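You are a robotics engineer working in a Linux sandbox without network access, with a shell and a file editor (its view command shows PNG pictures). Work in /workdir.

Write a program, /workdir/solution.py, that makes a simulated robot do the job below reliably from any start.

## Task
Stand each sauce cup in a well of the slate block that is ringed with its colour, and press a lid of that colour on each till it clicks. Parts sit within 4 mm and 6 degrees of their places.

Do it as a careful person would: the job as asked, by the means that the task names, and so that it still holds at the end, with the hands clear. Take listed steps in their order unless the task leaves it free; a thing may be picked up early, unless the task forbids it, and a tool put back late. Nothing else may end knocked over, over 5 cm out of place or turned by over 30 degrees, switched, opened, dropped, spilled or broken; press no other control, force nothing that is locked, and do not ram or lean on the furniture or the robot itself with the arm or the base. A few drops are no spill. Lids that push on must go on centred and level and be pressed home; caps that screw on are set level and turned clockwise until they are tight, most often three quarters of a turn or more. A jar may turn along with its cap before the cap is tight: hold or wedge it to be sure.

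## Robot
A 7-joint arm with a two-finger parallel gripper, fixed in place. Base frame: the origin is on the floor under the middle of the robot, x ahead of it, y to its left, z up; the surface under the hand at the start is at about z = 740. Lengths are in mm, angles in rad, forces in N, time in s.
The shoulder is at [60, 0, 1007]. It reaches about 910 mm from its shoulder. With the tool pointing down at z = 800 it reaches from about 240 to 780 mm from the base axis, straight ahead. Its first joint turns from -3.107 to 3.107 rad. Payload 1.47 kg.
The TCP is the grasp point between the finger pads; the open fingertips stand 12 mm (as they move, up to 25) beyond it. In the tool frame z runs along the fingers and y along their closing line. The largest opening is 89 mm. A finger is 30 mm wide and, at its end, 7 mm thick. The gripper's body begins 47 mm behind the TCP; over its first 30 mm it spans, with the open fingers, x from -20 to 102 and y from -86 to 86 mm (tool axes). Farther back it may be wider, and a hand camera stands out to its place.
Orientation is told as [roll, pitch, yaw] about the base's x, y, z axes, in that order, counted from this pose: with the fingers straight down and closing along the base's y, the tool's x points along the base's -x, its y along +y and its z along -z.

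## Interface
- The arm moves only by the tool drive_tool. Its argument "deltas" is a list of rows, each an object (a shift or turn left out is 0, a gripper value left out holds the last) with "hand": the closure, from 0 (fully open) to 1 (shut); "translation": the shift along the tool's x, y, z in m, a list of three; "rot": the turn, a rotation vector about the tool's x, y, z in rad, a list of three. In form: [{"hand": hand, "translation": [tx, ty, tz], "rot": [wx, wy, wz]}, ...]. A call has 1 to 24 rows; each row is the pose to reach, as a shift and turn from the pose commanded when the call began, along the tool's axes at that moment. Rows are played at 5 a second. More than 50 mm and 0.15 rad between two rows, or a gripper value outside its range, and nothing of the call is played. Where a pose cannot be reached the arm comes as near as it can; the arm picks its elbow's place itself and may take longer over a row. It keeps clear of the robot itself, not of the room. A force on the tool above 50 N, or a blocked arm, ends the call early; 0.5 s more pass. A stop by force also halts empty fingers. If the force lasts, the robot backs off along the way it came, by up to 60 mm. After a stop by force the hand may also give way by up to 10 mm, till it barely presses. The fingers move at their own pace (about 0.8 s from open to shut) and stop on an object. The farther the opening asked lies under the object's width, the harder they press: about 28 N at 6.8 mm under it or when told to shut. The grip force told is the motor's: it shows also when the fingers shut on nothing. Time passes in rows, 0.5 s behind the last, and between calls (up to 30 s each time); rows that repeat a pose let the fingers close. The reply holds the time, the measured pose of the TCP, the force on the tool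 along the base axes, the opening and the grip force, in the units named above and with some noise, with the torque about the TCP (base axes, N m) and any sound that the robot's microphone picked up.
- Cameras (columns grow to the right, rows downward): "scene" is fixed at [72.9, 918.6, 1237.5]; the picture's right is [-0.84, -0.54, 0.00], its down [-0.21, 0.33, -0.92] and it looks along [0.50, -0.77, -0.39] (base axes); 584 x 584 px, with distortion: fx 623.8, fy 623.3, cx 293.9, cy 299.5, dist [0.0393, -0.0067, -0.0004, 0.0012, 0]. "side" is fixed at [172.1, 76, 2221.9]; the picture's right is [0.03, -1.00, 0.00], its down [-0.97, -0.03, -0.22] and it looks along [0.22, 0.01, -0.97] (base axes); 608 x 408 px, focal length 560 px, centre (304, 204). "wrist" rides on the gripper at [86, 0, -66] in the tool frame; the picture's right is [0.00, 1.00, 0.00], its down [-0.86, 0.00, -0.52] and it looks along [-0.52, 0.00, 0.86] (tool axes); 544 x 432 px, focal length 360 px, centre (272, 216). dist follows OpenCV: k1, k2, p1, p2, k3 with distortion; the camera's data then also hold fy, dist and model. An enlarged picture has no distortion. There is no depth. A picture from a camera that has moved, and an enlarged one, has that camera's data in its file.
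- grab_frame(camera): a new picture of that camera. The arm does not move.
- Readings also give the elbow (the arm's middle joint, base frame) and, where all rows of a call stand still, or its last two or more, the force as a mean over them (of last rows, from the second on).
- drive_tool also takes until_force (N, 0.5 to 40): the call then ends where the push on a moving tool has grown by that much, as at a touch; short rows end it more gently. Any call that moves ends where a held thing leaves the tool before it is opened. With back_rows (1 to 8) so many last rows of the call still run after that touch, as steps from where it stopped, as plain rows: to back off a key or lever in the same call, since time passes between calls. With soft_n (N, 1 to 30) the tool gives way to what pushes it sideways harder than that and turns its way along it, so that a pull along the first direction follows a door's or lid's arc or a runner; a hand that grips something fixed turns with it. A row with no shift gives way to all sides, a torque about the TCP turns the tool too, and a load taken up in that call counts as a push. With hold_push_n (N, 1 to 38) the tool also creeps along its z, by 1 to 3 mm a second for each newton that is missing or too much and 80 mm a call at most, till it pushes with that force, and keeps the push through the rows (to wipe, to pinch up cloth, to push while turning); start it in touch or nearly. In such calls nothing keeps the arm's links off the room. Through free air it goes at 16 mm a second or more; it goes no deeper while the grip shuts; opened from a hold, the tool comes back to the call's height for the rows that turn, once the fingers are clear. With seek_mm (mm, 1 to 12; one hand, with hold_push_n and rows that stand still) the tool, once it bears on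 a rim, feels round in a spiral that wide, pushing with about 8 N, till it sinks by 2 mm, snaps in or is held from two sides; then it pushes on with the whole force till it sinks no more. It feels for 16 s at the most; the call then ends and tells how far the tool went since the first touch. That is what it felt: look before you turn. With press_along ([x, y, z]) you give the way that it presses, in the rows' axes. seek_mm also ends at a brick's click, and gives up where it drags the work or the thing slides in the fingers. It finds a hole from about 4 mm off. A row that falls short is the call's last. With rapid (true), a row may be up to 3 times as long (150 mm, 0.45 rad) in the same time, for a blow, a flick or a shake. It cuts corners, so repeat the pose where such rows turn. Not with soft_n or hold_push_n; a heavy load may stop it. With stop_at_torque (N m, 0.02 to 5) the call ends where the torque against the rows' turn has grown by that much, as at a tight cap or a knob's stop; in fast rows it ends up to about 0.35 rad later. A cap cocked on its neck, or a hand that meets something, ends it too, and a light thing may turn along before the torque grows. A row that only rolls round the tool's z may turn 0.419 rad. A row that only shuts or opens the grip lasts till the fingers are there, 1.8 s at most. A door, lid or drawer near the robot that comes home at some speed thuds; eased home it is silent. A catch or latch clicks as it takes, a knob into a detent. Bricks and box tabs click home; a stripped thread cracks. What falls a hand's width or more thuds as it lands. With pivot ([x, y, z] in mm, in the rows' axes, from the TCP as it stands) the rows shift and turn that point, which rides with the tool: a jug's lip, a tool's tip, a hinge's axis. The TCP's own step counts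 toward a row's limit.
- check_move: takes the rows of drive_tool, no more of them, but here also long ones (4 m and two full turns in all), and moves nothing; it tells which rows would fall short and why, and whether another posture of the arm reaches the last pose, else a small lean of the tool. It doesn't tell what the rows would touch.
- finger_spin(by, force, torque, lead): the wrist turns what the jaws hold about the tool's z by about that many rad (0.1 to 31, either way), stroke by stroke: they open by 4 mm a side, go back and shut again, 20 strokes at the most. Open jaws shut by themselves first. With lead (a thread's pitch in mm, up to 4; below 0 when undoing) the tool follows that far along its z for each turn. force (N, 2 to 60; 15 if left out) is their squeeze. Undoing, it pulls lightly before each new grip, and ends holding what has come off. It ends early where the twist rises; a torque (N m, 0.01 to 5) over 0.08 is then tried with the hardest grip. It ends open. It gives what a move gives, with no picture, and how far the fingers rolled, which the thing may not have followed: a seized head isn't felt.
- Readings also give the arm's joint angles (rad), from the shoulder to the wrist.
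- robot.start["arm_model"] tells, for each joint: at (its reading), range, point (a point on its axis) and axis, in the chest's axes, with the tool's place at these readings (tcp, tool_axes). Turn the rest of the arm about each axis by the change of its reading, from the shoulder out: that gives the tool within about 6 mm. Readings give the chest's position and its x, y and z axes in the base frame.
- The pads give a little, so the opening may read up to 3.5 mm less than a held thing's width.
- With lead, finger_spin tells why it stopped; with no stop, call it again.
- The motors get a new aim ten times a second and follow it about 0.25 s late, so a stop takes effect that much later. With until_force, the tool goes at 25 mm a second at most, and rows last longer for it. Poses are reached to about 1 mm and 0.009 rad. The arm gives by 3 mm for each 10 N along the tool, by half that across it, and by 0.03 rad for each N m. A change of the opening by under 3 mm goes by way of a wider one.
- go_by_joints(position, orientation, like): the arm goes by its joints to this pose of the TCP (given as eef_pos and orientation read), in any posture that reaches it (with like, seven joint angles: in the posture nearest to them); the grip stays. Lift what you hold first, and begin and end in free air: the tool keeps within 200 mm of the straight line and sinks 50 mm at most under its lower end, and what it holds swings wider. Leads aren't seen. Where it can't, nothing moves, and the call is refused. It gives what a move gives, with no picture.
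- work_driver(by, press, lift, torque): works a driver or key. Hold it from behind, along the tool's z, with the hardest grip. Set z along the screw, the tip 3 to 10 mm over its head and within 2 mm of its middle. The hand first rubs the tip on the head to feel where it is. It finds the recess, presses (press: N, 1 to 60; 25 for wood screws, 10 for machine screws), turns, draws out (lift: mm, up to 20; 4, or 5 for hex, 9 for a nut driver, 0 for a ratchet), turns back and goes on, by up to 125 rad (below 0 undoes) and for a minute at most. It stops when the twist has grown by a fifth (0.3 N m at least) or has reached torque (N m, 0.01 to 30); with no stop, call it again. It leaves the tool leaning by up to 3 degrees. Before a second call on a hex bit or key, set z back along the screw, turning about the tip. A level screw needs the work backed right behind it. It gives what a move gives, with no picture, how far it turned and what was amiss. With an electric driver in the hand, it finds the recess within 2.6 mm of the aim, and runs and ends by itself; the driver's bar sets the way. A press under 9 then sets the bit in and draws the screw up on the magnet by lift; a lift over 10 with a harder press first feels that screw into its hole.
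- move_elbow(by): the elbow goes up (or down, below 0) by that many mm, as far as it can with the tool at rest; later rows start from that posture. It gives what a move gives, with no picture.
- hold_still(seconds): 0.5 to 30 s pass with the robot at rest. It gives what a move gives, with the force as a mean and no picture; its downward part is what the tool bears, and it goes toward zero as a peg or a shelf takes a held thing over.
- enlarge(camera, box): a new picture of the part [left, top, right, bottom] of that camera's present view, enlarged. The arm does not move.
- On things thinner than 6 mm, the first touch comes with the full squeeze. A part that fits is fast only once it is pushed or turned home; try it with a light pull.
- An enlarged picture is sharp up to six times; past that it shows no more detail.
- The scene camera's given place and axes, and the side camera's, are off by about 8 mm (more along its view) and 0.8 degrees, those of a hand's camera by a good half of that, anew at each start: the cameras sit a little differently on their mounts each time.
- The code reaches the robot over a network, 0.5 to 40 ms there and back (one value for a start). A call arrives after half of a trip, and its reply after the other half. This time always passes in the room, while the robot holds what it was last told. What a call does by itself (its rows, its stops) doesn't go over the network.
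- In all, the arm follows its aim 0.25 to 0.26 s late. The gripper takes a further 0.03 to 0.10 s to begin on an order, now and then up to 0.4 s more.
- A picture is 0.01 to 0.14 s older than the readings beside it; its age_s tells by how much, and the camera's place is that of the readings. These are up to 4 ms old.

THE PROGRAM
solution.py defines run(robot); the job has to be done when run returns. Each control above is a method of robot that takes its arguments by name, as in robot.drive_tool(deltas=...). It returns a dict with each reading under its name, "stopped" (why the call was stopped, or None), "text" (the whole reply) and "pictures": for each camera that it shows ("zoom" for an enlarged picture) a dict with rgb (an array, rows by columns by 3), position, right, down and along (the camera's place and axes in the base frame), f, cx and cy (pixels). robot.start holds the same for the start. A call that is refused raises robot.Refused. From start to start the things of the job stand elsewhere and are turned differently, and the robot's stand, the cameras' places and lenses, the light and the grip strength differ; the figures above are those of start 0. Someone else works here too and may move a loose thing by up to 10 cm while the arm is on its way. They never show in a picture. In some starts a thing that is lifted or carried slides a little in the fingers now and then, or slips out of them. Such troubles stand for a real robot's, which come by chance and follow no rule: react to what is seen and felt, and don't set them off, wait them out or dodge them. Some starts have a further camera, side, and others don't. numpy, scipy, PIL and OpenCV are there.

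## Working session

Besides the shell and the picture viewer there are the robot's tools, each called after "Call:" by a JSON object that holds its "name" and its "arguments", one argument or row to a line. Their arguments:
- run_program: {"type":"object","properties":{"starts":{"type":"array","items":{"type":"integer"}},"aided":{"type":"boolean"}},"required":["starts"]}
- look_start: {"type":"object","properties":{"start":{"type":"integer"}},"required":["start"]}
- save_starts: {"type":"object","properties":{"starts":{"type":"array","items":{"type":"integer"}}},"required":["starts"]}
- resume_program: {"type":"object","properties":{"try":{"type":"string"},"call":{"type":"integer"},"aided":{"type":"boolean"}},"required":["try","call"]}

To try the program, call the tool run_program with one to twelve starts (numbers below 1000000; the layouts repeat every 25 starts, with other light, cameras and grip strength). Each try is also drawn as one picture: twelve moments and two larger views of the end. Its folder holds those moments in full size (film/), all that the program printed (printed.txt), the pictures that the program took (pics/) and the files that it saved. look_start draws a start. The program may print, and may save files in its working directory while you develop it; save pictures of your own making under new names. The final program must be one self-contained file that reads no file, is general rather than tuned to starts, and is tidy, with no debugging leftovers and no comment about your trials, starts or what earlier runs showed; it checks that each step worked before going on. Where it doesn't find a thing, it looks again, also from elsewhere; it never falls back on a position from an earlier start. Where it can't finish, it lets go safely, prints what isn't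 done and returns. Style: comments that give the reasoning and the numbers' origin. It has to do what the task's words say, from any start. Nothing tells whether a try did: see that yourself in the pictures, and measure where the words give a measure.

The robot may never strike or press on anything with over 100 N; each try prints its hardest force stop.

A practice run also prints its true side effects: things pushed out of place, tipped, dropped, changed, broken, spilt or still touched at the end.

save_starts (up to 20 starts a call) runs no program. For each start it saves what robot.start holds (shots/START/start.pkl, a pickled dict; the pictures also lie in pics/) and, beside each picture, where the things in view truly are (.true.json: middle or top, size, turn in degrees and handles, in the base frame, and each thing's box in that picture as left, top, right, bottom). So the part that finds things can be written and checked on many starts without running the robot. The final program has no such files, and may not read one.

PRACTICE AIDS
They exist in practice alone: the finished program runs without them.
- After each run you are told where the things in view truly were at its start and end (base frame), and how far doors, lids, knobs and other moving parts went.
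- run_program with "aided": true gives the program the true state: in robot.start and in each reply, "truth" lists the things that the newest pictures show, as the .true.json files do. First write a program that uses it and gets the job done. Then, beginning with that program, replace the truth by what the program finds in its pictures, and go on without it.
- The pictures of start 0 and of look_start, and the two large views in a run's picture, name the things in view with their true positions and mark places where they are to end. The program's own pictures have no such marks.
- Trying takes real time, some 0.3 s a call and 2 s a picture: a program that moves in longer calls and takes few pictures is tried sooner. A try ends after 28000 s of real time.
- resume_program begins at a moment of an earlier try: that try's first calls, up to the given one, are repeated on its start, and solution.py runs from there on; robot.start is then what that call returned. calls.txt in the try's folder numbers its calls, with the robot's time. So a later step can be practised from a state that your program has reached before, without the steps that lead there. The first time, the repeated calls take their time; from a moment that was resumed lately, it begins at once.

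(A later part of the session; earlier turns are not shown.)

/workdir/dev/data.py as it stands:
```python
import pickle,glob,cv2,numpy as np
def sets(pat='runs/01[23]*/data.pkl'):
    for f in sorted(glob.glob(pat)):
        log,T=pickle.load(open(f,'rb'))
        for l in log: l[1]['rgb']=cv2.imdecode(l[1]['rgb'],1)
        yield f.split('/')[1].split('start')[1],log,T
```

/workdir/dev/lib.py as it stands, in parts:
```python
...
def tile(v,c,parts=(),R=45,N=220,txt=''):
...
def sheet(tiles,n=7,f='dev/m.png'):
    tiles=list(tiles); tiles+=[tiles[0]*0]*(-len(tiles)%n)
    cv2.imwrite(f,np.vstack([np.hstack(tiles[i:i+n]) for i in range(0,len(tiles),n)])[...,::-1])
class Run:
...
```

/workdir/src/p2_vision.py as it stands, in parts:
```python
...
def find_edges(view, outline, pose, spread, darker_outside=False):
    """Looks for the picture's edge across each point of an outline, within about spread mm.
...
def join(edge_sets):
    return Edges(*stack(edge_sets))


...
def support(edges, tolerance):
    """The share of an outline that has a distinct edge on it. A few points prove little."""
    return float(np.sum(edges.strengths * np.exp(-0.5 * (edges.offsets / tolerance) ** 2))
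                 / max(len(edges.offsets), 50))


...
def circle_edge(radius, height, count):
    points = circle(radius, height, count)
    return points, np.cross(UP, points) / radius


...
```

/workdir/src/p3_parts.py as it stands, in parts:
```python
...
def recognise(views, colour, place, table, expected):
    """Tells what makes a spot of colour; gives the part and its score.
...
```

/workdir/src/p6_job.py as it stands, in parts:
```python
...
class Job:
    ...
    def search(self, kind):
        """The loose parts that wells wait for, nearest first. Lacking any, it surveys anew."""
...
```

Call:
{"name": "run_program", "arguments": {
  "starts": [237,231,233,235,241,228],
  "aided": true
}}

```text
start 237: the program ran to its end; ended at 800 s after 683 calls; force stops 0; side effects: none; picture: runs/027_start237/film.png
truly, at the start (base frame, mm): slate sauce block middle [657.0, 163.0, 754.0], turned 92.0 degrees; tartar sauce cup middle [665.0, 534.0, 763.0], turned -43.0 degrees; hot sauce cup middle [421.0, 374.0, 758.0], turned 139.0 degrees; tartar sauce cup middle [544.0, 441.0, 766.0], turned -99.0 degrees; mustard sauce cup middle [405.0, 472.0, 758.0], turned -62.0 degrees; tartar sauce cup middle [553.0, 519.0, 766.0], turned 142.0 degrees; hot sauce cup middle [417.0, 148.0, 758.0], turned -40.0 degrees; cream cup lid middle [463.0, -17.0, 749.0], turned -94.0 degrees; red cup lid middle [556.0, -98.0, 753.0], turned -87.0 degrees; cream cup lid middle [491.0, -186.0, 753.0], turned -52.0 degrees; yellow cup lid middle [648.0, -261.0, 745.0], turned -36.0 degrees; cream cup lid middle [703.0, -26.0, 753.0], turned 9.0 degrees; red cup lid middle [890.0, -106.0, 745.0], turned -177.0 degrees; blue lid board middle [607.0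, -118.0, 744.0], turned -91.0 degrees
truly, at the end (base frame, mm): slate sauce block middle [657.0, 163.0, 754.0], turned 92.0 degrees; tartar sauce cup middle [613.0, 245.0, 770.0], turned -35.0 degrees; hot sauce cup middle [617.0, 163.0, 770.0], turned 139.0 degrees; tartar sauce cup middle [620.0, 81.0, 770.0], turned -99.0 degrees; mustard sauce cup middle [702.0, 84.0, 770.0], turned -63.0 degrees; tartar sauce cup middle [699.0, 164.0, 770.0], turned 142.0 degrees; hot sauce cup middle [696.0, 248.0, 770.0], turned -36.0 degrees; cream cup lid middle [699.0, 164.0, 787.0], turned -95.0 degrees; red cup lid middle [696.0, 248.0, 787.0], turned -87.0 degrees; cream cup lid middle [620.0, 81.0, 787.0], turned -80.0 degrees; yellow cup lid middle [702.0, 84.0, 787.0], turned -35.0 degrees; cream cup lid middle [613.0, 245.0, 787.0], turned 9.0 degrees; red cup lid middle [617.0, 163.0, 787.0], turned -177.0 degrees; sauce cup leaflet middle [865.0, 155.0, 873.0], turned -90.0 degrees; blue lid board middle [607.0, -118.0, 744.0], turned -91.0 degrees; brown cup board middle [610.0, 420.0, 744.0], turned -90.0 degrees
Setback: the red cup is no longer where it was.
Setback: the cream cup is not in the fingers.
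Setback: the cream lid is not in the fingers.
Setback: the block is no longer where it was.
Setback: the cream lid does not click.
All cups stand in their wells, and all lids have clicked on.
calls 683 pics 128 t 800.4 cpu 72 elbow 986.3

start 231: the program ran to its end; ended at 692 s after 604 calls; force stops 0; side effects: none; picture: runs/027_start231/film.png
truly, at the start (base frame, mm): slate sauce block middle [655.0, 5.0, 754.0], turned -90.0 degrees; tartar sauce cup middle [738.0, 369.0, 766.0], turned 72.0 degrees; hot sauce cup middle [651.0, 348.0, 766.0], turned -24.0 degrees; tartar sauce cup middle [525.0, 200.0, 763.0], turned -173.0 degrees; mustard sauce cup middle [802.0, 271.0, 762.0], turned -21.0 degrees; tartar sauce cup middle [514.0, -29.0, 758.0], turned 142.0 degrees; hot sauce cup middle [631.0, 206.0, 766.0], turned -47.0 degrees; cream cup lid middle [660.0, -267.0, 753.0], turned 172.0 degrees; red cup lid middle [489.0, -216.0, 745.0], turned 1.0 degrees; cream cup lid middle [733.0, -169.0, 753.0], turned -80.0 degrees; yellow cup lid middle [541.0, -342.0, 751.0], turned 61.0 degrees; cream cup lid middle [875.0, -267.0, 745.0], turned 108.0 degrees; red cup lid middle [642.0, -429.0, 745.0], turned -54.0 degrees; blue lid board middle [660.0, -260.0, 744.0], turned -90.0 degrees
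truly, at the end (base frame, mm): slate sauce block middle [655.0, 5.0, 754.0], turned -90.0 degrees; tartar sauce cup middle [616.0, 5.0, 770.0], turned 72.0 degrees; hot sauce cup middle [695.0, 6.0, 770.0], turned -26.0 degrees; tartar sauce cup middle [696.0, -76.0, 770.0], turned -174.0 degrees; mustard sauce cup middle [616.0, 87.0, 770.0], turned -37.0 degrees; tartar sauce cup middle [697.0, 88.0, 770.0], turned 141.0 degrees; hot sauce cup middle [615.0, -75.0, 770.0], turned -46.0 degrees; cream cup lid middle [616.0, 5.0, 787.0], turned 171.0 degrees; red cup lid middle [695.0, 6.0, 787.0], turned 1.0 degrees; cream cup lid middle [697.0, 88.0, 787.0], turned -80.0 degrees; yellow cup lid middle [616.0, 87.0, 787.0], turned 60.0 degrees; cream cup lid middle [696.0, -76.0, 787.0], turned 93.0 degrees; red cup lid middle [615.0, -75.0, 787.0], turned -54.0 degrees; sauce cup leaflet middle [914.0, 4.0, 873.0], turned -90.0 degrees; brown cup board middle [660.0, 270.0, 744.0], turned -90.0 degrees; blue lid board middle [660.0, -260.0, 744.0], turned -90.0 degrees
Setback: the red cup is no longer where it was.
Setback: the yellow cup is not in the fingers.
Setback: the block is no longer where it was.
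Setback: the cream lid is not in the fingers.
All cups stand in their wells, and all lids have clicked on.
calls 604 pics 115 t 691.6 cpu 63 elbow 987.3

start 233: the program ran to its end; ended at 673 s after 604 calls; force stops 0; side effects: none; picture: runs/027_start233/film.png
truly, at the start (base frame, mm): slate sauce block middle [656.0, 66.0, 754.0], turned -83.0 degrees; tartar sauce cup middle [672.0, 465.0, 762.0], turned -112.0 degrees; hot sauce cup middle [426.0, 309.0, 758.0], turned -65.0 degrees; tartar sauce cup middle [530.0, 435.0, 762.0], turned 115.0 degrees; mustard sauce cup middle [630.0, 368.0, 766.0], turned 163.0 degrees; tartar sauce cup middle [814.0, 419.0, 762.0], turned -44.0 degrees; hot sauce cup middle [459.0, 176.0, 758.0], turned -14.0 degrees; cream cup lid middle [474.0, -275.0, 745.0], turned -40.0 degrees; red cup lid middle [865.0, -209.0, 745.0], turned 59.0 degrees; cream cup lid middle [691.0, -249.0, 753.0], turned 161.0 degrees; yellow cup lid middle [730.0, -125.0, 753.0], turned -14.0 degrees; cream cup lid middle [479.0, -144.0, 745.0], turned -107.0 degrees; red cup lid middle [622.0, -339.0, 749.0], turned 176.0 degrees; brown cup board middle [661.0, 348.0, 744.0], turned -97.0 degrees
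truly, at the end (base frame, mm): slate sauce block middle [656.0, 66.0, 754.0], turned -83.0 degrees; tartar sauce cup middle [688.0, 153.0, 770.0], turned -111.0 degrees; hot sauce cup middle [626.0, -21.0, 770.0], turned -65.0 degrees; tartar sauce cup middle [708.0, -11.0, 770.0], turned 117.0 degrees; mustard sauce cup middle [606.0, 142.0, 770.0], turned 163.0 degrees; tartar sauce cup middle [616.0, 60.0, 770.0], turned -44.0 degrees; hot sauce cup middle [698.0, 72.0, 770.0], turned -14.0 degrees; cream cup lid middle [616.0, 60.0, 787.0], turned -42.0 degrees; red cup lid middle [698.0, 72.0, 787.0], turned 58.0 degrees; cream cup lid middle [708.0, -11.0, 787.0], turned 164.0 degrees; yellow cup lid middle [607.0, 142.0, 788.0], turned -14.0 degrees; cream cup lid middle [688.0, 153.0, 787.0], turned -107.0 degrees; red cup lid middle [626.0, -21.0, 787.0], turned 176.0 degrees; sauce cup leaflet middle [915.0, 73.0, 873.0], turned -91.0 degrees; brown cup board middle [661.0, 348.0, 744.0], turned -97.0 degrees; blue lid board middle [644.0, -215.0, 744.0], turned -91.0 degrees
Setback: the red cup is no longer where it was.
Setback: the red cup is not in the fingers.
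Setback: the block is no longer where it was.
Setback: the cream lid is not in the fingers.
All cups stand in their wells, and all lids have clicked on.
calls 604 pics 115 t 673.5 cpu 56 elbow 1005.0

start 235: the program ran to its end; ended at 679 s after 612 calls; force stops 0; side effects: none; picture: runs/027_start235/film.png
truly, at the start (base frame, mm): slate sauce block middle [503.0, -30.0, 754.0], turned 156.0 degrees; tartar sauce cup middle [852.0, 349.0, 758.0], turned -31.0 degrees; hot sauce cup middle [673.0, 310.0, 766.0], turned 104.0 degrees; tartar sauce cup middle [721.0, 12.0, 758.0], turned 101.0 degrees; mustard sauce cup middle [712.0, 194.0, 766.0], turned 16.0 degrees; tartar sauce cup middle [403.0, 195.0, 758.0], turned -24.0 degrees; hot sauce cup middle [638.0, 139.0, 766.0], turned 80.0 degrees; cream cup lid middle [465.0, -443.0, 745.0], turned -17.0 degrees; red cup lid middle [588.0, -222.0, 753.0], turned -64.0 degrees; cream cup lid middle [735.0, -482.0, 745.0], turned -81.0 degrees; yellow cup lid middle [499.0, -273.0, 753.0], turned 176.0 degrees; cream cup lid middle [439.0, -352.0, 745.0], turned -75.0 degrees; red cup lid middle [666.0, -346.0, 753.0], turned 122.0 degrees; brown cup board middle [610.0, 220.0, 744.0], turned -90.0 degrees
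truly, at the end (base frame, mm): slate sauce block middle [503.0, -30.0, 754.0], turned 156.0 degrees; tartar sauce cup middle [518.0, 8.0, 770.0], turned -30.0 degrees; hot sauce cup middle [444.0, 41.0, 770.0], turned 103.0 degrees; tartar sauce cup middle [412.0, -34.0, 770.0], turned 99.0 degrees; mustard sauce cup middle [597.0, -25.0, 770.0], turned 15.0 degrees; tartar sauce cup middle [563.0, -99.0, 770.0], turned -25.0 degrees; hot sauce cup middle [487.0, -68.0, 770.0], turned 81.0 degrees; cream cup lid middle [412.0, -34.0, 787.0], turned -18.0 degrees; red cup lid middle [444.0, 41.0, 787.0], turned -65.0 degrees; cream cup lid middle [563.0, -99.0, 787.0], turned -81.0 degrees; yellow cup lid middle [597.0, -25.0, 787.0], turned 174.0 degrees; cream cup lid middle [518.0, 8.0, 787.0], turned -75.0 degrees; red cup lid middle [487.0, -68.0, 787.0], turned 122.0 degrees; brown cup board middle [610.0, 220.0, 744.0], turned -90.0 degrees; sauce cup leaflet middle [866.0, -47.0, 873.0], turned -91.0 degrees; blue lid board middle [610.0, -310.0, 744.0], turned -90.0 degrees
Setback: the yellow cup is not in the fingers.
Setback: the yellow lid is not in the fingers.
Setback: the block is no longer where it was.
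All cups stand in their wells, and all lids have clicked on.
calls 612 pics 115 t 679.0 cpu 50 elbow 1018.8

start 241: the program ran to its end; ended at 693 s after 605 calls; force stops 0; side effects: none; picture: runs/027_start241/film.png
truly, at the start (base frame, mm): slate sauce block middle [605.0, 55.0, 754.0], turned -90.0 degrees; tartar sauce cup middle [701.0, 396.0, 766.0], turned 107.0 degrees; hot sauce cup middle [382.0, 370.0, 758.0], turned -51.0 degrees; tartar sauce cup middle [604.0, 287.0, 766.0], turned -8.0 degrees; mustard sauce cup middle [680.0, 227.0, 766.0], turned 92.0 degrees; tartar sauce cup middle [604.0, 455.0, 761.0], turned -39.0 degrees; hot sauce cup middle [411.0, 218.0, 758.0], turned -54.0 degrees; cream cup lid middle [820.0, -213.0, 745.0], turned 98.0 degrees; red cup lid middle [420.0, -256.0, 745.0], turned 92.0 degrees; cream cup lid middle [652.0, -326.0, 750.0], turned -1.0 degrees; yellow cup lid middle [451.0, -39.0, 745.0], turned 122.0 degrees; cream cup lid middle [692.0, -164.0, 753.0], turned -90.0 degrees; red cup lid middle [452.0, -355.0, 745.0], turned 105.0 degrees; blue lid board middle [610.0, -210.0, 744.0], turned -90.0 degrees
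truly, at the end (base frame, mm): slate sauce block middle [605.0, 55.0, 754.0], turned -90.0 degrees; tartar sauce cup middle [646.0, -27.0, 770.0], turned 107.0 degrees; hot sauce cup middle [647.0, 56.0, 770.0], turned -51.0 degrees; tartar sauce cup middle [647.0, 137.0, 770.0], turned 5.0 degrees; mustard sauce cup middle [565.0, 137.0, 770.0], turned 92.0 degrees; tartar sauce cup middle [564.0, 56.0, 770.0], turned -151.0 degrees; hot sauce cup middle [564.0, -26.0, 770.0], turned -53.0 degrees; cream cup lid middle [646.0, -27.0, 787.0], turned 126.0 degrees; red cup lid middle [647.0, 56.0, 787.0], turned 92.0 degrees; cream cup lid middle [564.0, 56.0, 787.0], turned -1.0 degrees; yellow cup lid middle [565.0, 137.0, 787.0], turned 122.0 degrees; cream cup lid middle [647.0, 137.0, 787.0], turned -90.0 degrees; red cup lid middle [564.0, -26.0, 787.0], turned 105.0 degrees; sauce cup leaflet middle [859.0, 145.0, 873.0], turned -90.0 degrees; brown cup board middle [610.0, 320.0, 744.0], turned -90.0 degrees; blue lid board middle [610.0, -210.0, 744.0], turned -90.0 degrees
Setback: the cream cup is not in the fingers.
Setback: the block is no longer where it was.
Setback: the cream lid is not in the fingers.
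All cups stand in their wells, and all lids have clicked on.
calls 605 pics 114 t 693.1 cpu 61 elbow 1076.9

start 228: the program ran to its end; ended at 690 s after 618 calls; force stops 0; side effects: none; picture: runs/027_start228/film.png
truly, at the start (base frame, mm): slate sauce block middle [605.0, 55.0, 754.0], turned -90.0 degrees; tartar sauce cup middle [475.0, 276.0, 763.0], turned -81.0 degrees; hot sauce cup middle [533.0, 477.0, 758.0], turned 115.0 degrees; tartar sauce cup middle [600.0, 290.0, 766.0], turned -38.0 degrees; mustard sauce cup middle [509.0, 348.0, 766.0], turned -78.0 degrees; tartar sauce cup middle [704.0, 260.0, 766.0], turned 29.0 degrees; hot sauce cup middle [435.0, 189.0, 758.0], turned -92.0 degrees; cream cup lid middle [708.0, -163.0, 753.0], turned 49.0 degrees; red cup lid middle [547.0, -272.0, 753.0], turned 75.0 degrees; cream cup lid middle [475.0, -365.0, 745.0], turned 100.0 degrees; yellow cup lid middle [489.0, -179.0, 753.0], turned -83.0 degrees; cream cup lid middle [425.0, -54.0, 745.0], turned 118.0 degrees; red cup lid middle [873.0, -248.0, 745.0], turned -159.0 degrees; blue lid board middle [610.0, -210.0, 744.0], turned -90.0 degrees
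truly, at the end (base frame, mm): slate sauce block middle [605.0, 55.0, 754.0], turned -90.0 degrees; tartar sauce cup middle [647.0, -27.0, 770.0], turned -81.0 degrees; hot sauce cup middle [647.0, 57.0, 770.0], turned 117.0 degrees; tartar sauce cup middle [647.0, 136.0, 770.0], turned -37.0 degrees; mustard sauce cup middle [566.0, 137.0, 770.0], turned -79.0 degrees; tartar sauce cup middle [565.0, 56.0, 770.0], turned 29.0 degrees; hot sauce cup middle [565.0, -26.0, 770.0], turned -93.0 degrees; cream cup lid middle [647.0, 136.0, 787.0], turned 49.0 degrees; red cup lid middle [565.0, -26.0, 787.0], turned 78.0 degrees; cream cup lid middle [565.0, 56.0, 787.0], turned 100.0 degrees; yellow cup lid middle [566.0, 137.0, 787.0], turned -83.0 degrees; cream cup lid middle [647.0, -27.0, 787.0], turned 122.0 degrees; red cup lid middle [647.0, 57.0, 787.0], turned -159.0 degrees; sauce cup leaflet middle [865.0, 55.0, 873.0], turned -90.0 degrees; brown cup board middle [610.0, 320.0, 744.0], turned -90.0 degrees; blue lid board middle [610.0, -210.0, 744.0], turned -90.0 degrees
Setback: the cream cup is not in the fingers.
Setback: the cream lid is no longer where it was.
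Setback: the block is no longer where it was.
Setback: the red lid is not in the fingers.
All cups stand in their wells, and all lids have clicked on.
calls 618 pics 118 t 690.5 cpu 57 elbow 1022.2
```

```bash
cd /workdir; f=runs/027_start233/log.txt; grep 'truth yellow cup lid\|truth mustard\|INJECT\|heard' $f | cut -c1-90 | tail -32; n=$(grep -n 'pick \[yellow lid' $f | tail -1 | cut -d: -f1); sed -n "$n,+26p" $f | grep -v truth | cut -c1-170; echo; grep -B16 '!! press_lid the cream lid does not click' runs/027_start237/log.txt | cut -c1-170; grep -c 'press_with' runs/027*/log.txt
```

```text
[1]       truth mustard sauce cup (630.0, 368.0, 766.0) 0
[1]       truth yellow cup lid (730.0, -125.0, 753.0) 0
[97]       truth mustard sauce cup (630.0, 369.0, 766.0) 0
[98]       truth mustard sauce cup (629.0, 368.0, 829.0) 0
[100]       truth mustard sauce cup (606.0, 142.0, 827.0) 3
[101]       truth mustard sauce cup (606.0, 142.0, 826.0) 3
[103]       truth mustard sauce cup (607.0, 143.0, 799.0) 2
[104]       truth mustard sauce cup (606.0, 143.0, 790.0) 3
[105]       truth mustard sauce cup (606.0, 143.0, 771.0) 3
[106]       truth mustard sauce cup (607.0, 143.0, 770.0) 0
[157] !! INJECT drop red cup [-15.8  17.9  -0. ]
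[337]       truth yellow cup lid (730.0, -124.0, 753.0) 0
[338]       truth yellow cup lid (730.0, -124.0, 814.0) 0
[338] !! INJECT weak
[340]       truth yellow cup lid (608.0, 142.0, 814.0) 0
[343]       truth yellow cup lid (607.0, 143.0, 804.0) 0
[344]       truth yellow cup lid (608.0, 143.0, 796.0) 0
[345]       truth mustard sauce cup (606.0, 142.0, 770.0) 0
[345]       truth yellow cup lid (606.0, 142.0, 788.0) 0
[355]    heard snap
[355]       truth mustard sauce cup (607.0, 142.0, 770.0) 0
[355]       truth yellow cup lid (607.0, 143.0, 788.0) 0
[356]       truth yellow cup lid (607.0, 142.0, 788.0) 0
[382]    heard snap
[403] !! INJECT block
[478] !! INJECT drop cream lid [-68.7  31.    0. ]
[510]    heard snap
[538]    heard snap
[566]    heard snap
[594]    heard snap
[338] pick [yellow lid [ 729.5 -124.4  753.3] T0.5] -> None held [-0.3 -0.  15.2] ax [  1.1  -0.  -57.3] op 56.5 J [-0.   0.9 -0.2  1.1  0.2  1.1 -0.1] 0.4s
[338] !! INJECT weak
[342]    fit [V67] 1 yellow lid [607.1 142.3 815.1] T0.4 d [ 0.1 -0.   0.3] 0.86
[342] measure_held [V67] -> None held [-0.2 -0.  14.9] ax [  0.6  -0.1 -57.3] op 56.5 J [ 0.5  0.5 -0.2  1.8  0.1  0.8  0.4] 0.0s
[342]    block 0.97 0.98 [656.  66. 741.]
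[342] aim [5] -> Hold([606.2 142.8 806.3] lean1 tw-0.47 sl161 op66.0 way1)  0.1s
[343] feel [[606.2 142.8 824.3] lean1 tw-0.47 sl159, 2, 5] -> False at [606.1 143.3 824. ] [] op 56.5 0.0s
[344] feel [[606.2 142.8 815.3] lean1 tw-0.47 sl160, 2, 3] -> False at [607.  142.7 815.3] [] op 56.5 0.0s
[345] feel [[606.2 142.8 801.3] lean1 tw-0.47 sl161, 2, 1.20] -> True at [605.6 141.8 807.9] [] op 56.5 0.0s
[346] feel [[605.6 141.8 805.3] lean0 tw-0.47 sl160, 2, 1] -> True at [605.7 142.3 807.8] [] op 56.5 0.0s
[350]    fit [V68] 1 yellow lid [605.  143.  787.9] T1.0 d [-1.2  0.1  0.1] 0.81
[350] measure_seated [[V68], lid, 5] -> True  0.0s
[354] feel [[606.3 142.9 821.8] lean0 tw-0.00 sl156, 2, 4] -> False at [606.8 142.8 822.3] [] op 0.0 0.0s
[355]    heard snap
[355] feel [[606.3 142.9 806.3] lean0 tw-0.00 sl158, 25.00, 1] -> False at [607.4 143.1 816.8] ['snap'] op 0.0 0.0s
[356] press_with_fingertips [5] -> None  0.0s
[356] press_lid [5] -> None  0.2s
[364] take_stock [[V69, V70]] -> None cream lid [ 479.3 -144.1  746.1] T0.5; cream lid [ 690.7 -249.1  753.6] T0.3; red lid [ 622.2 -339.2  747.5] T3.6; red lid [ 865.2 -
[364] inspect [cream lid [ 479.3 -144.   747.9] T4.5] -> cream lid [ 479.3 -144.1  746.1] T0.5  0.9s

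[592]       truth tartar sauce cup (621.0, 82.0, 770.0) 0
[592]       truth cream cup lid (621.0, 82.0, 792.0) 180
[592] feel [[616.8  79.8 803.3] lean8 tw0.07 sl196, 16.00, 1] -> False at [618.2  81.5 809.4] [] op 56.0 0.0s
[593]       truth cream cup lid (621.0, 82.0, 793.0) 180
[596]    fit [V113] 1 cream lid [616.9  79.9 786.8] T2.8 d [-2.5 -0.2  0.1] 0.42
[596] measure_seated [[V113], lid, 1] -> True  0.0s
[597]       truth hot sauce cup (617.0, 163.0, 770.0) 0
[597]       truth cream cup lid (613.0, 107.0, 794.0) 172
[597]       truth red cup lid (617.0, 163.0, 787.0) 0
[599]       truth cream cup lid (618.0, 105.0, 809.0) 176
[600]       truth cream cup lid (616.0, 104.0, 797.0) 176
[600] feel [[619.5  79.9 820.8] lean0 tw0.00 sl156, 4.00, 4] -> False at [618.9  79.7 821.2] [] op 7.1 0.0s
[601]       truth cream cup lid (620.0, 104.0, 792.0) 180
[601] feel [[619.5  79.9 805.3] lean0 tw0.00 sl158, 25.00, 1] -> False at [622.2  79.6 815.3] [] op 7.0 0.0s
[602]       truth cream cup lid (616.0, 104.0, 799.0) 179
[602] press_with_fingertips [1] -> None  0.0s
[602] !! press_lid the cream lid does not click
runs/027_start228/log.txt:1
runs/027_start231/log.txt:1
runs/027_start233/log.txt:1
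runs/027_start235/log.txt:0
runs/027_start237/log.txt:1
runs/027_start241/log.txt:1
```

```bash
cd /workdir; f=runs/027_start237/log.txt; grep -A400 'INJECT drop cream lid' $f | grep 'truth cream\|!!\|inspect\|pick\|set_down\|heard\|measure_held' | grep -v 'red lid\|yellow lid' | cut -c1-135 | head -70; sed -n '593,603p' runs/027_start237/calls.txt | cut -c1-200
```

```text
[453] !! INJECT drop cream lid [-14.4 -29.6  -0. ]
[454]       truth cream cup lid (610.0, -12.0, 760.0) 173
[455]       truth cream cup lid (610.0, -3.0, 750.0) 169
[456] !! press_lid the cream lid is not in the fingers
[467] inspect [cream lid [604.9  51.2 744.7] T0.0] -> None  4.5s
[478] inspect [cream lid [609.7  -2.8 751.1] T11.6] -> cream lid [609.7  -2.6 751.3] T11.0  4.2s
[488]       truth cream cup lid (609.0, -3.0, 751.0) 167
[489]       truth cream cup lid (605.0, -1.0, 819.0) 167
[489] pick [cream lid [609.7  -2.6 751.3] T11.0] -> None held [-0.3  0.  15.3] ax [ -0.3  -0.1 -57.3] op 54.9 J [ 0.   0.4  0.   1.9 -0
[489] !! INJECT block
[491]       truth cream cup lid (591.0, 100.0, 814.0) 176
[493] measure_held [V93] -> None held [-0.3  0.4 14. ] ax [  2.5   2.4 -57.2] op 54.9 J [ 0.1  0.4  0.1  1.9 -0.1  0.8 -1. ] 0.6s
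[494]       truth cream cup lid (589.0, 100.0, 794.0) 176
[495]       truth cream cup lid (552.0, 98.0, 759.0) 147
[496] set_down [] -> None  0.3s
[539] !! aim the block is no longer where it was
[548] inspect [cream lid [589.4  99.8 795.6] T3.8] -> None  8.5s
[559] inspect [cream lid [551.   98.  759.7] T32.9] -> cream lid [551.4  98.  760.2] T33.6  4.3s
[570]       truth cream cup lid (550.0, 105.0, 828.0) 147
[570] pick [cream lid [551.4  98.  760.2] T33.6] -> None held [-0.3  0.  13.7] ax [  0.7   0.3 -57.3] op 56.0 J [ 1.2  0.2 -1.1  2.6 -0
[572]       truth cream cup lid (620.0, 80.0, 814.0) 179
[574] measure_held [V110] -> None held [-0.4 -0.2 13.4] ax [  0.6  -0.5 -57.3] op 56.0 J [ 0.2  0.5 -0.1  1.8  0.   0.8 -0.1] 0.6s
[575]       truth cream cup lid (619.0, 78.0, 801.0) 180
[576]       truth cream cup lid (620.0, 80.0, 795.0) 180
[577]       truth cream cup lid (620.0, 79.0, 793.0) 180
[578]       truth cream cup lid (620.0, 76.0, 792.0) 180
[579]       truth cream cup lid (616.0, 76.0, 808.0) 180
[581]       truth cream cup lid (620.0, 78.0, 813.0) 180
[583] measure_held [V111] -> None held [ 0.2 -0.3 18.3] ax [  7.5  -0.6 -56.8] op 56.0 J [ 0.2  0.5 -0.   1.8  0.   0.8 -0.1] 0.6s
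[585]       truth cream cup lid (620.0, 80.0, 817.0) 173
[587] measure_held [V112] -> None held [-0.2 -0.1 18.7] ax [  7.8  -0.6 -56.8] op 56.0 J [ 0.2  0.4 -0.   2.   0.   0.6 -0.1] 0.6s
[588]       truth cream cup lid (619.0, 80.0, 808.0) 173
[589]       truth cream cup lid (619.0, 80.0, 800.0) 173
[590]       truth cream cup lid (620.0, 80.0, 795.0) 176
[591]       truth cream cup lid (619.0, 80.0, 792.0) 179
[592]       truth cream cup lid (621.0, 82.0, 792.0) 180
[593]       truth cream cup lid (621.0, 82.0, 793.0) 180
[597]       truth cream cup lid (613.0, 107.0, 794.0) 172
[599]       truth cream cup lid (618.0, 105.0, 809.0) 176
[600]       truth cream cup lid (616.0, 104.0, 797.0) 176
[601]       truth cream cup lid (620.0, 104.0, 792.0) 180
[602]       truth cream cup lid (616.0, 104.0, 799.0) 179
[602] !! press_lid the cream lid does not click
[603]       truth cream cup lid (616.0, 104.0, 812.0) 179
[605]       truth cream cup lid (455.0, 84.0, 1017.0) 179
[606]       truth cream cup lid (453.0, 81.0, 1016.0) 179
[608]    heard thud
[608]       truth cream cup lid (472.0, 68.0, 745.0) 0
[629] measure_held [V118] -> None held [-1.   0.1 16.5] ax [  0.2  -0.4 -57.3] op 55.8 J [ 0.3  0.8 -0.3  1.4  0.2  1.   0.9] 0.0s
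[633]    heard snap
[643] inspect [cream lid [620.8  82.4 787.2] T1.0] -> None  4.2s
[654] inspect [cream lid [471.6  68.  744.8] T0.2] -> cream lid [472.2  68.2 744.8] T0.2  0.6s
[664]       truth cream cup lid (472.0, 67.0, 745.0) 0
[665]       truth cream cup lid (470.0, 67.0, 814.0) 0
[665] pick [cream lid [472.2  68.2 744.8] T0.2] -> None held [-0.9  0.  16.7] ax [  0.3   0.1 -57.3] op 56.4 J [ 0.1  0.   0.   2.4 -0.
[667]       truth cream cup lid (623.0, 81.0, 816.0) 0
[668]       truth cream cup lid (623.0, 81.0, 815.0) 0
[669] measure_held [V125] -> None held [-0.7  0.  16.4] ax [  0.2   0.1 -57.3] op 56.4 J [ 0.1  0.5  0.   1.8 -0.   0.9 -0.1] 0.0s
[670]       truth cream cup lid (620.0, 80.0, 804.0) 0
[671]       truth cream cup lid (619.0, 79.0, 795.0) 1
[672]       truth cream cup lid (620.0, 81.0, 792.0) 1
[673]    heard snap
[673]       truth cream cup lid (620.0, 81.0, 787.0) 0
593 698.5 s drive_tool
594 699.4 s drive_tool
595 700.5 s hold_still
596 700.5 s grab_frame
597 702.0 s drive_tool
598 702.1 s check_move
599 703.8 s drive_tool
600 705.1 s drive_tool
601 708.9 s drive_tool
602 709.9 s drive_tool
603 710.6 s drive_tool
```

```bash
cd /workdir; grep '^\[478\] take_stock\|^\[559\] take_stock\|^\[654\] take_stock' runs/027_start237/log.txt | cut -c1-40; cat > dev/t_up.py <<'E'
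from lib import *
import re
r=Run('027_start237'); L=open(r.dir+'/log.txt').read(); T=[]
for n,c in ((478,(609.7,-2.6,751.3)),(559,(551.4,98,760.2)),(654,(472,68,745))):
    V=[r[int(x)] for x in re.findall(r'\d+',re.search(rf'\[{n}\] take_stock \[\[(.*?)\]',L)[1])]
    p,s=recognise(V,'cream',np.array(c,float),740,[]); print(p.middle,s)
    T+=[tile(v,c,R=36,N=200) for v in V]
    for z in (9.5,7.7,5,3,1.5):
        print(z,[int(100*support(join(find_edges(v,lambda a,b:circle_edge(rad,z,56),p.pose,.6) for v in V),.4)) for rad in np.arange(21,27.1,.5)])
sheet(T,6)
E
python3 dev/t_up.py
```

```text
[478] take_stock [[V89, V90]] -> None cr
[559] take_stock [[V106, V107]] -> None 
[654] take_stock [[V121, V122]] -> None 
[609.72  -2.6  751.29] 0.611071742611605
9.5 [22, 24, 21, 20, 21, 29, 41, 44, 39, 35, 31, 33, 42]
7.7 [25, 27, 24, 21, 22, 20, 18, 32, 61, 57, 34, 21, 24]
5 [23, 30, 29, 24, 29, 44, 51, 45, 37, 30, 27, 32, 33]
3 [21, 24, 27, 28, 27, 25, 31, 50, 53, 36, 28, 34, 30]
1.5 [22, 28, 32, 27, 22, 19, 19, 22, 33, 46, 48, 36, 26]
[551.43  98.03 760.17] 0.5430432422022202
9.5 [15, 20, 24, 32, 39, 43, 44, 40, 35, 34, 43, 51, 55]
7.7 [15, 15, 19, 20, 20, 20, 21, 26, 27, 31, 42, 54, 61]
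5 [45, 45, 41, 35, 31, 29, 26, 25, 23, 20, 17, 15, 16]
3 [16, 14, 12, 10, 14, 21, 29, 39, 44, 41, 30, 22, 17]
1.5 [18, 19, 20, 19, 18, 15, 12, 9, 9, 9, 12, 20, 26]
[472.21  68.21 744.83] 0.7633113793363692
9.5 [35, 36, 32, 48, 68, 36, 6, 0, 0, 1, 7, 33, 67]
7.7 [9, 34, 59, 55, 35, 26, 31, 27, 18, 18, 24, 19, 18]
5 [16, 17, 16, 17, 22, 30, 38, 39, 41, 41, 41, 39, 30]
3 [12, 14, 19, 18, 17, 24, 30, 31, 33, 39, 36, 30, 29]
1.5 [16, 14, 15, 20, 24, 22, 20, 24, 29, 27, 27, 27, 27]
```

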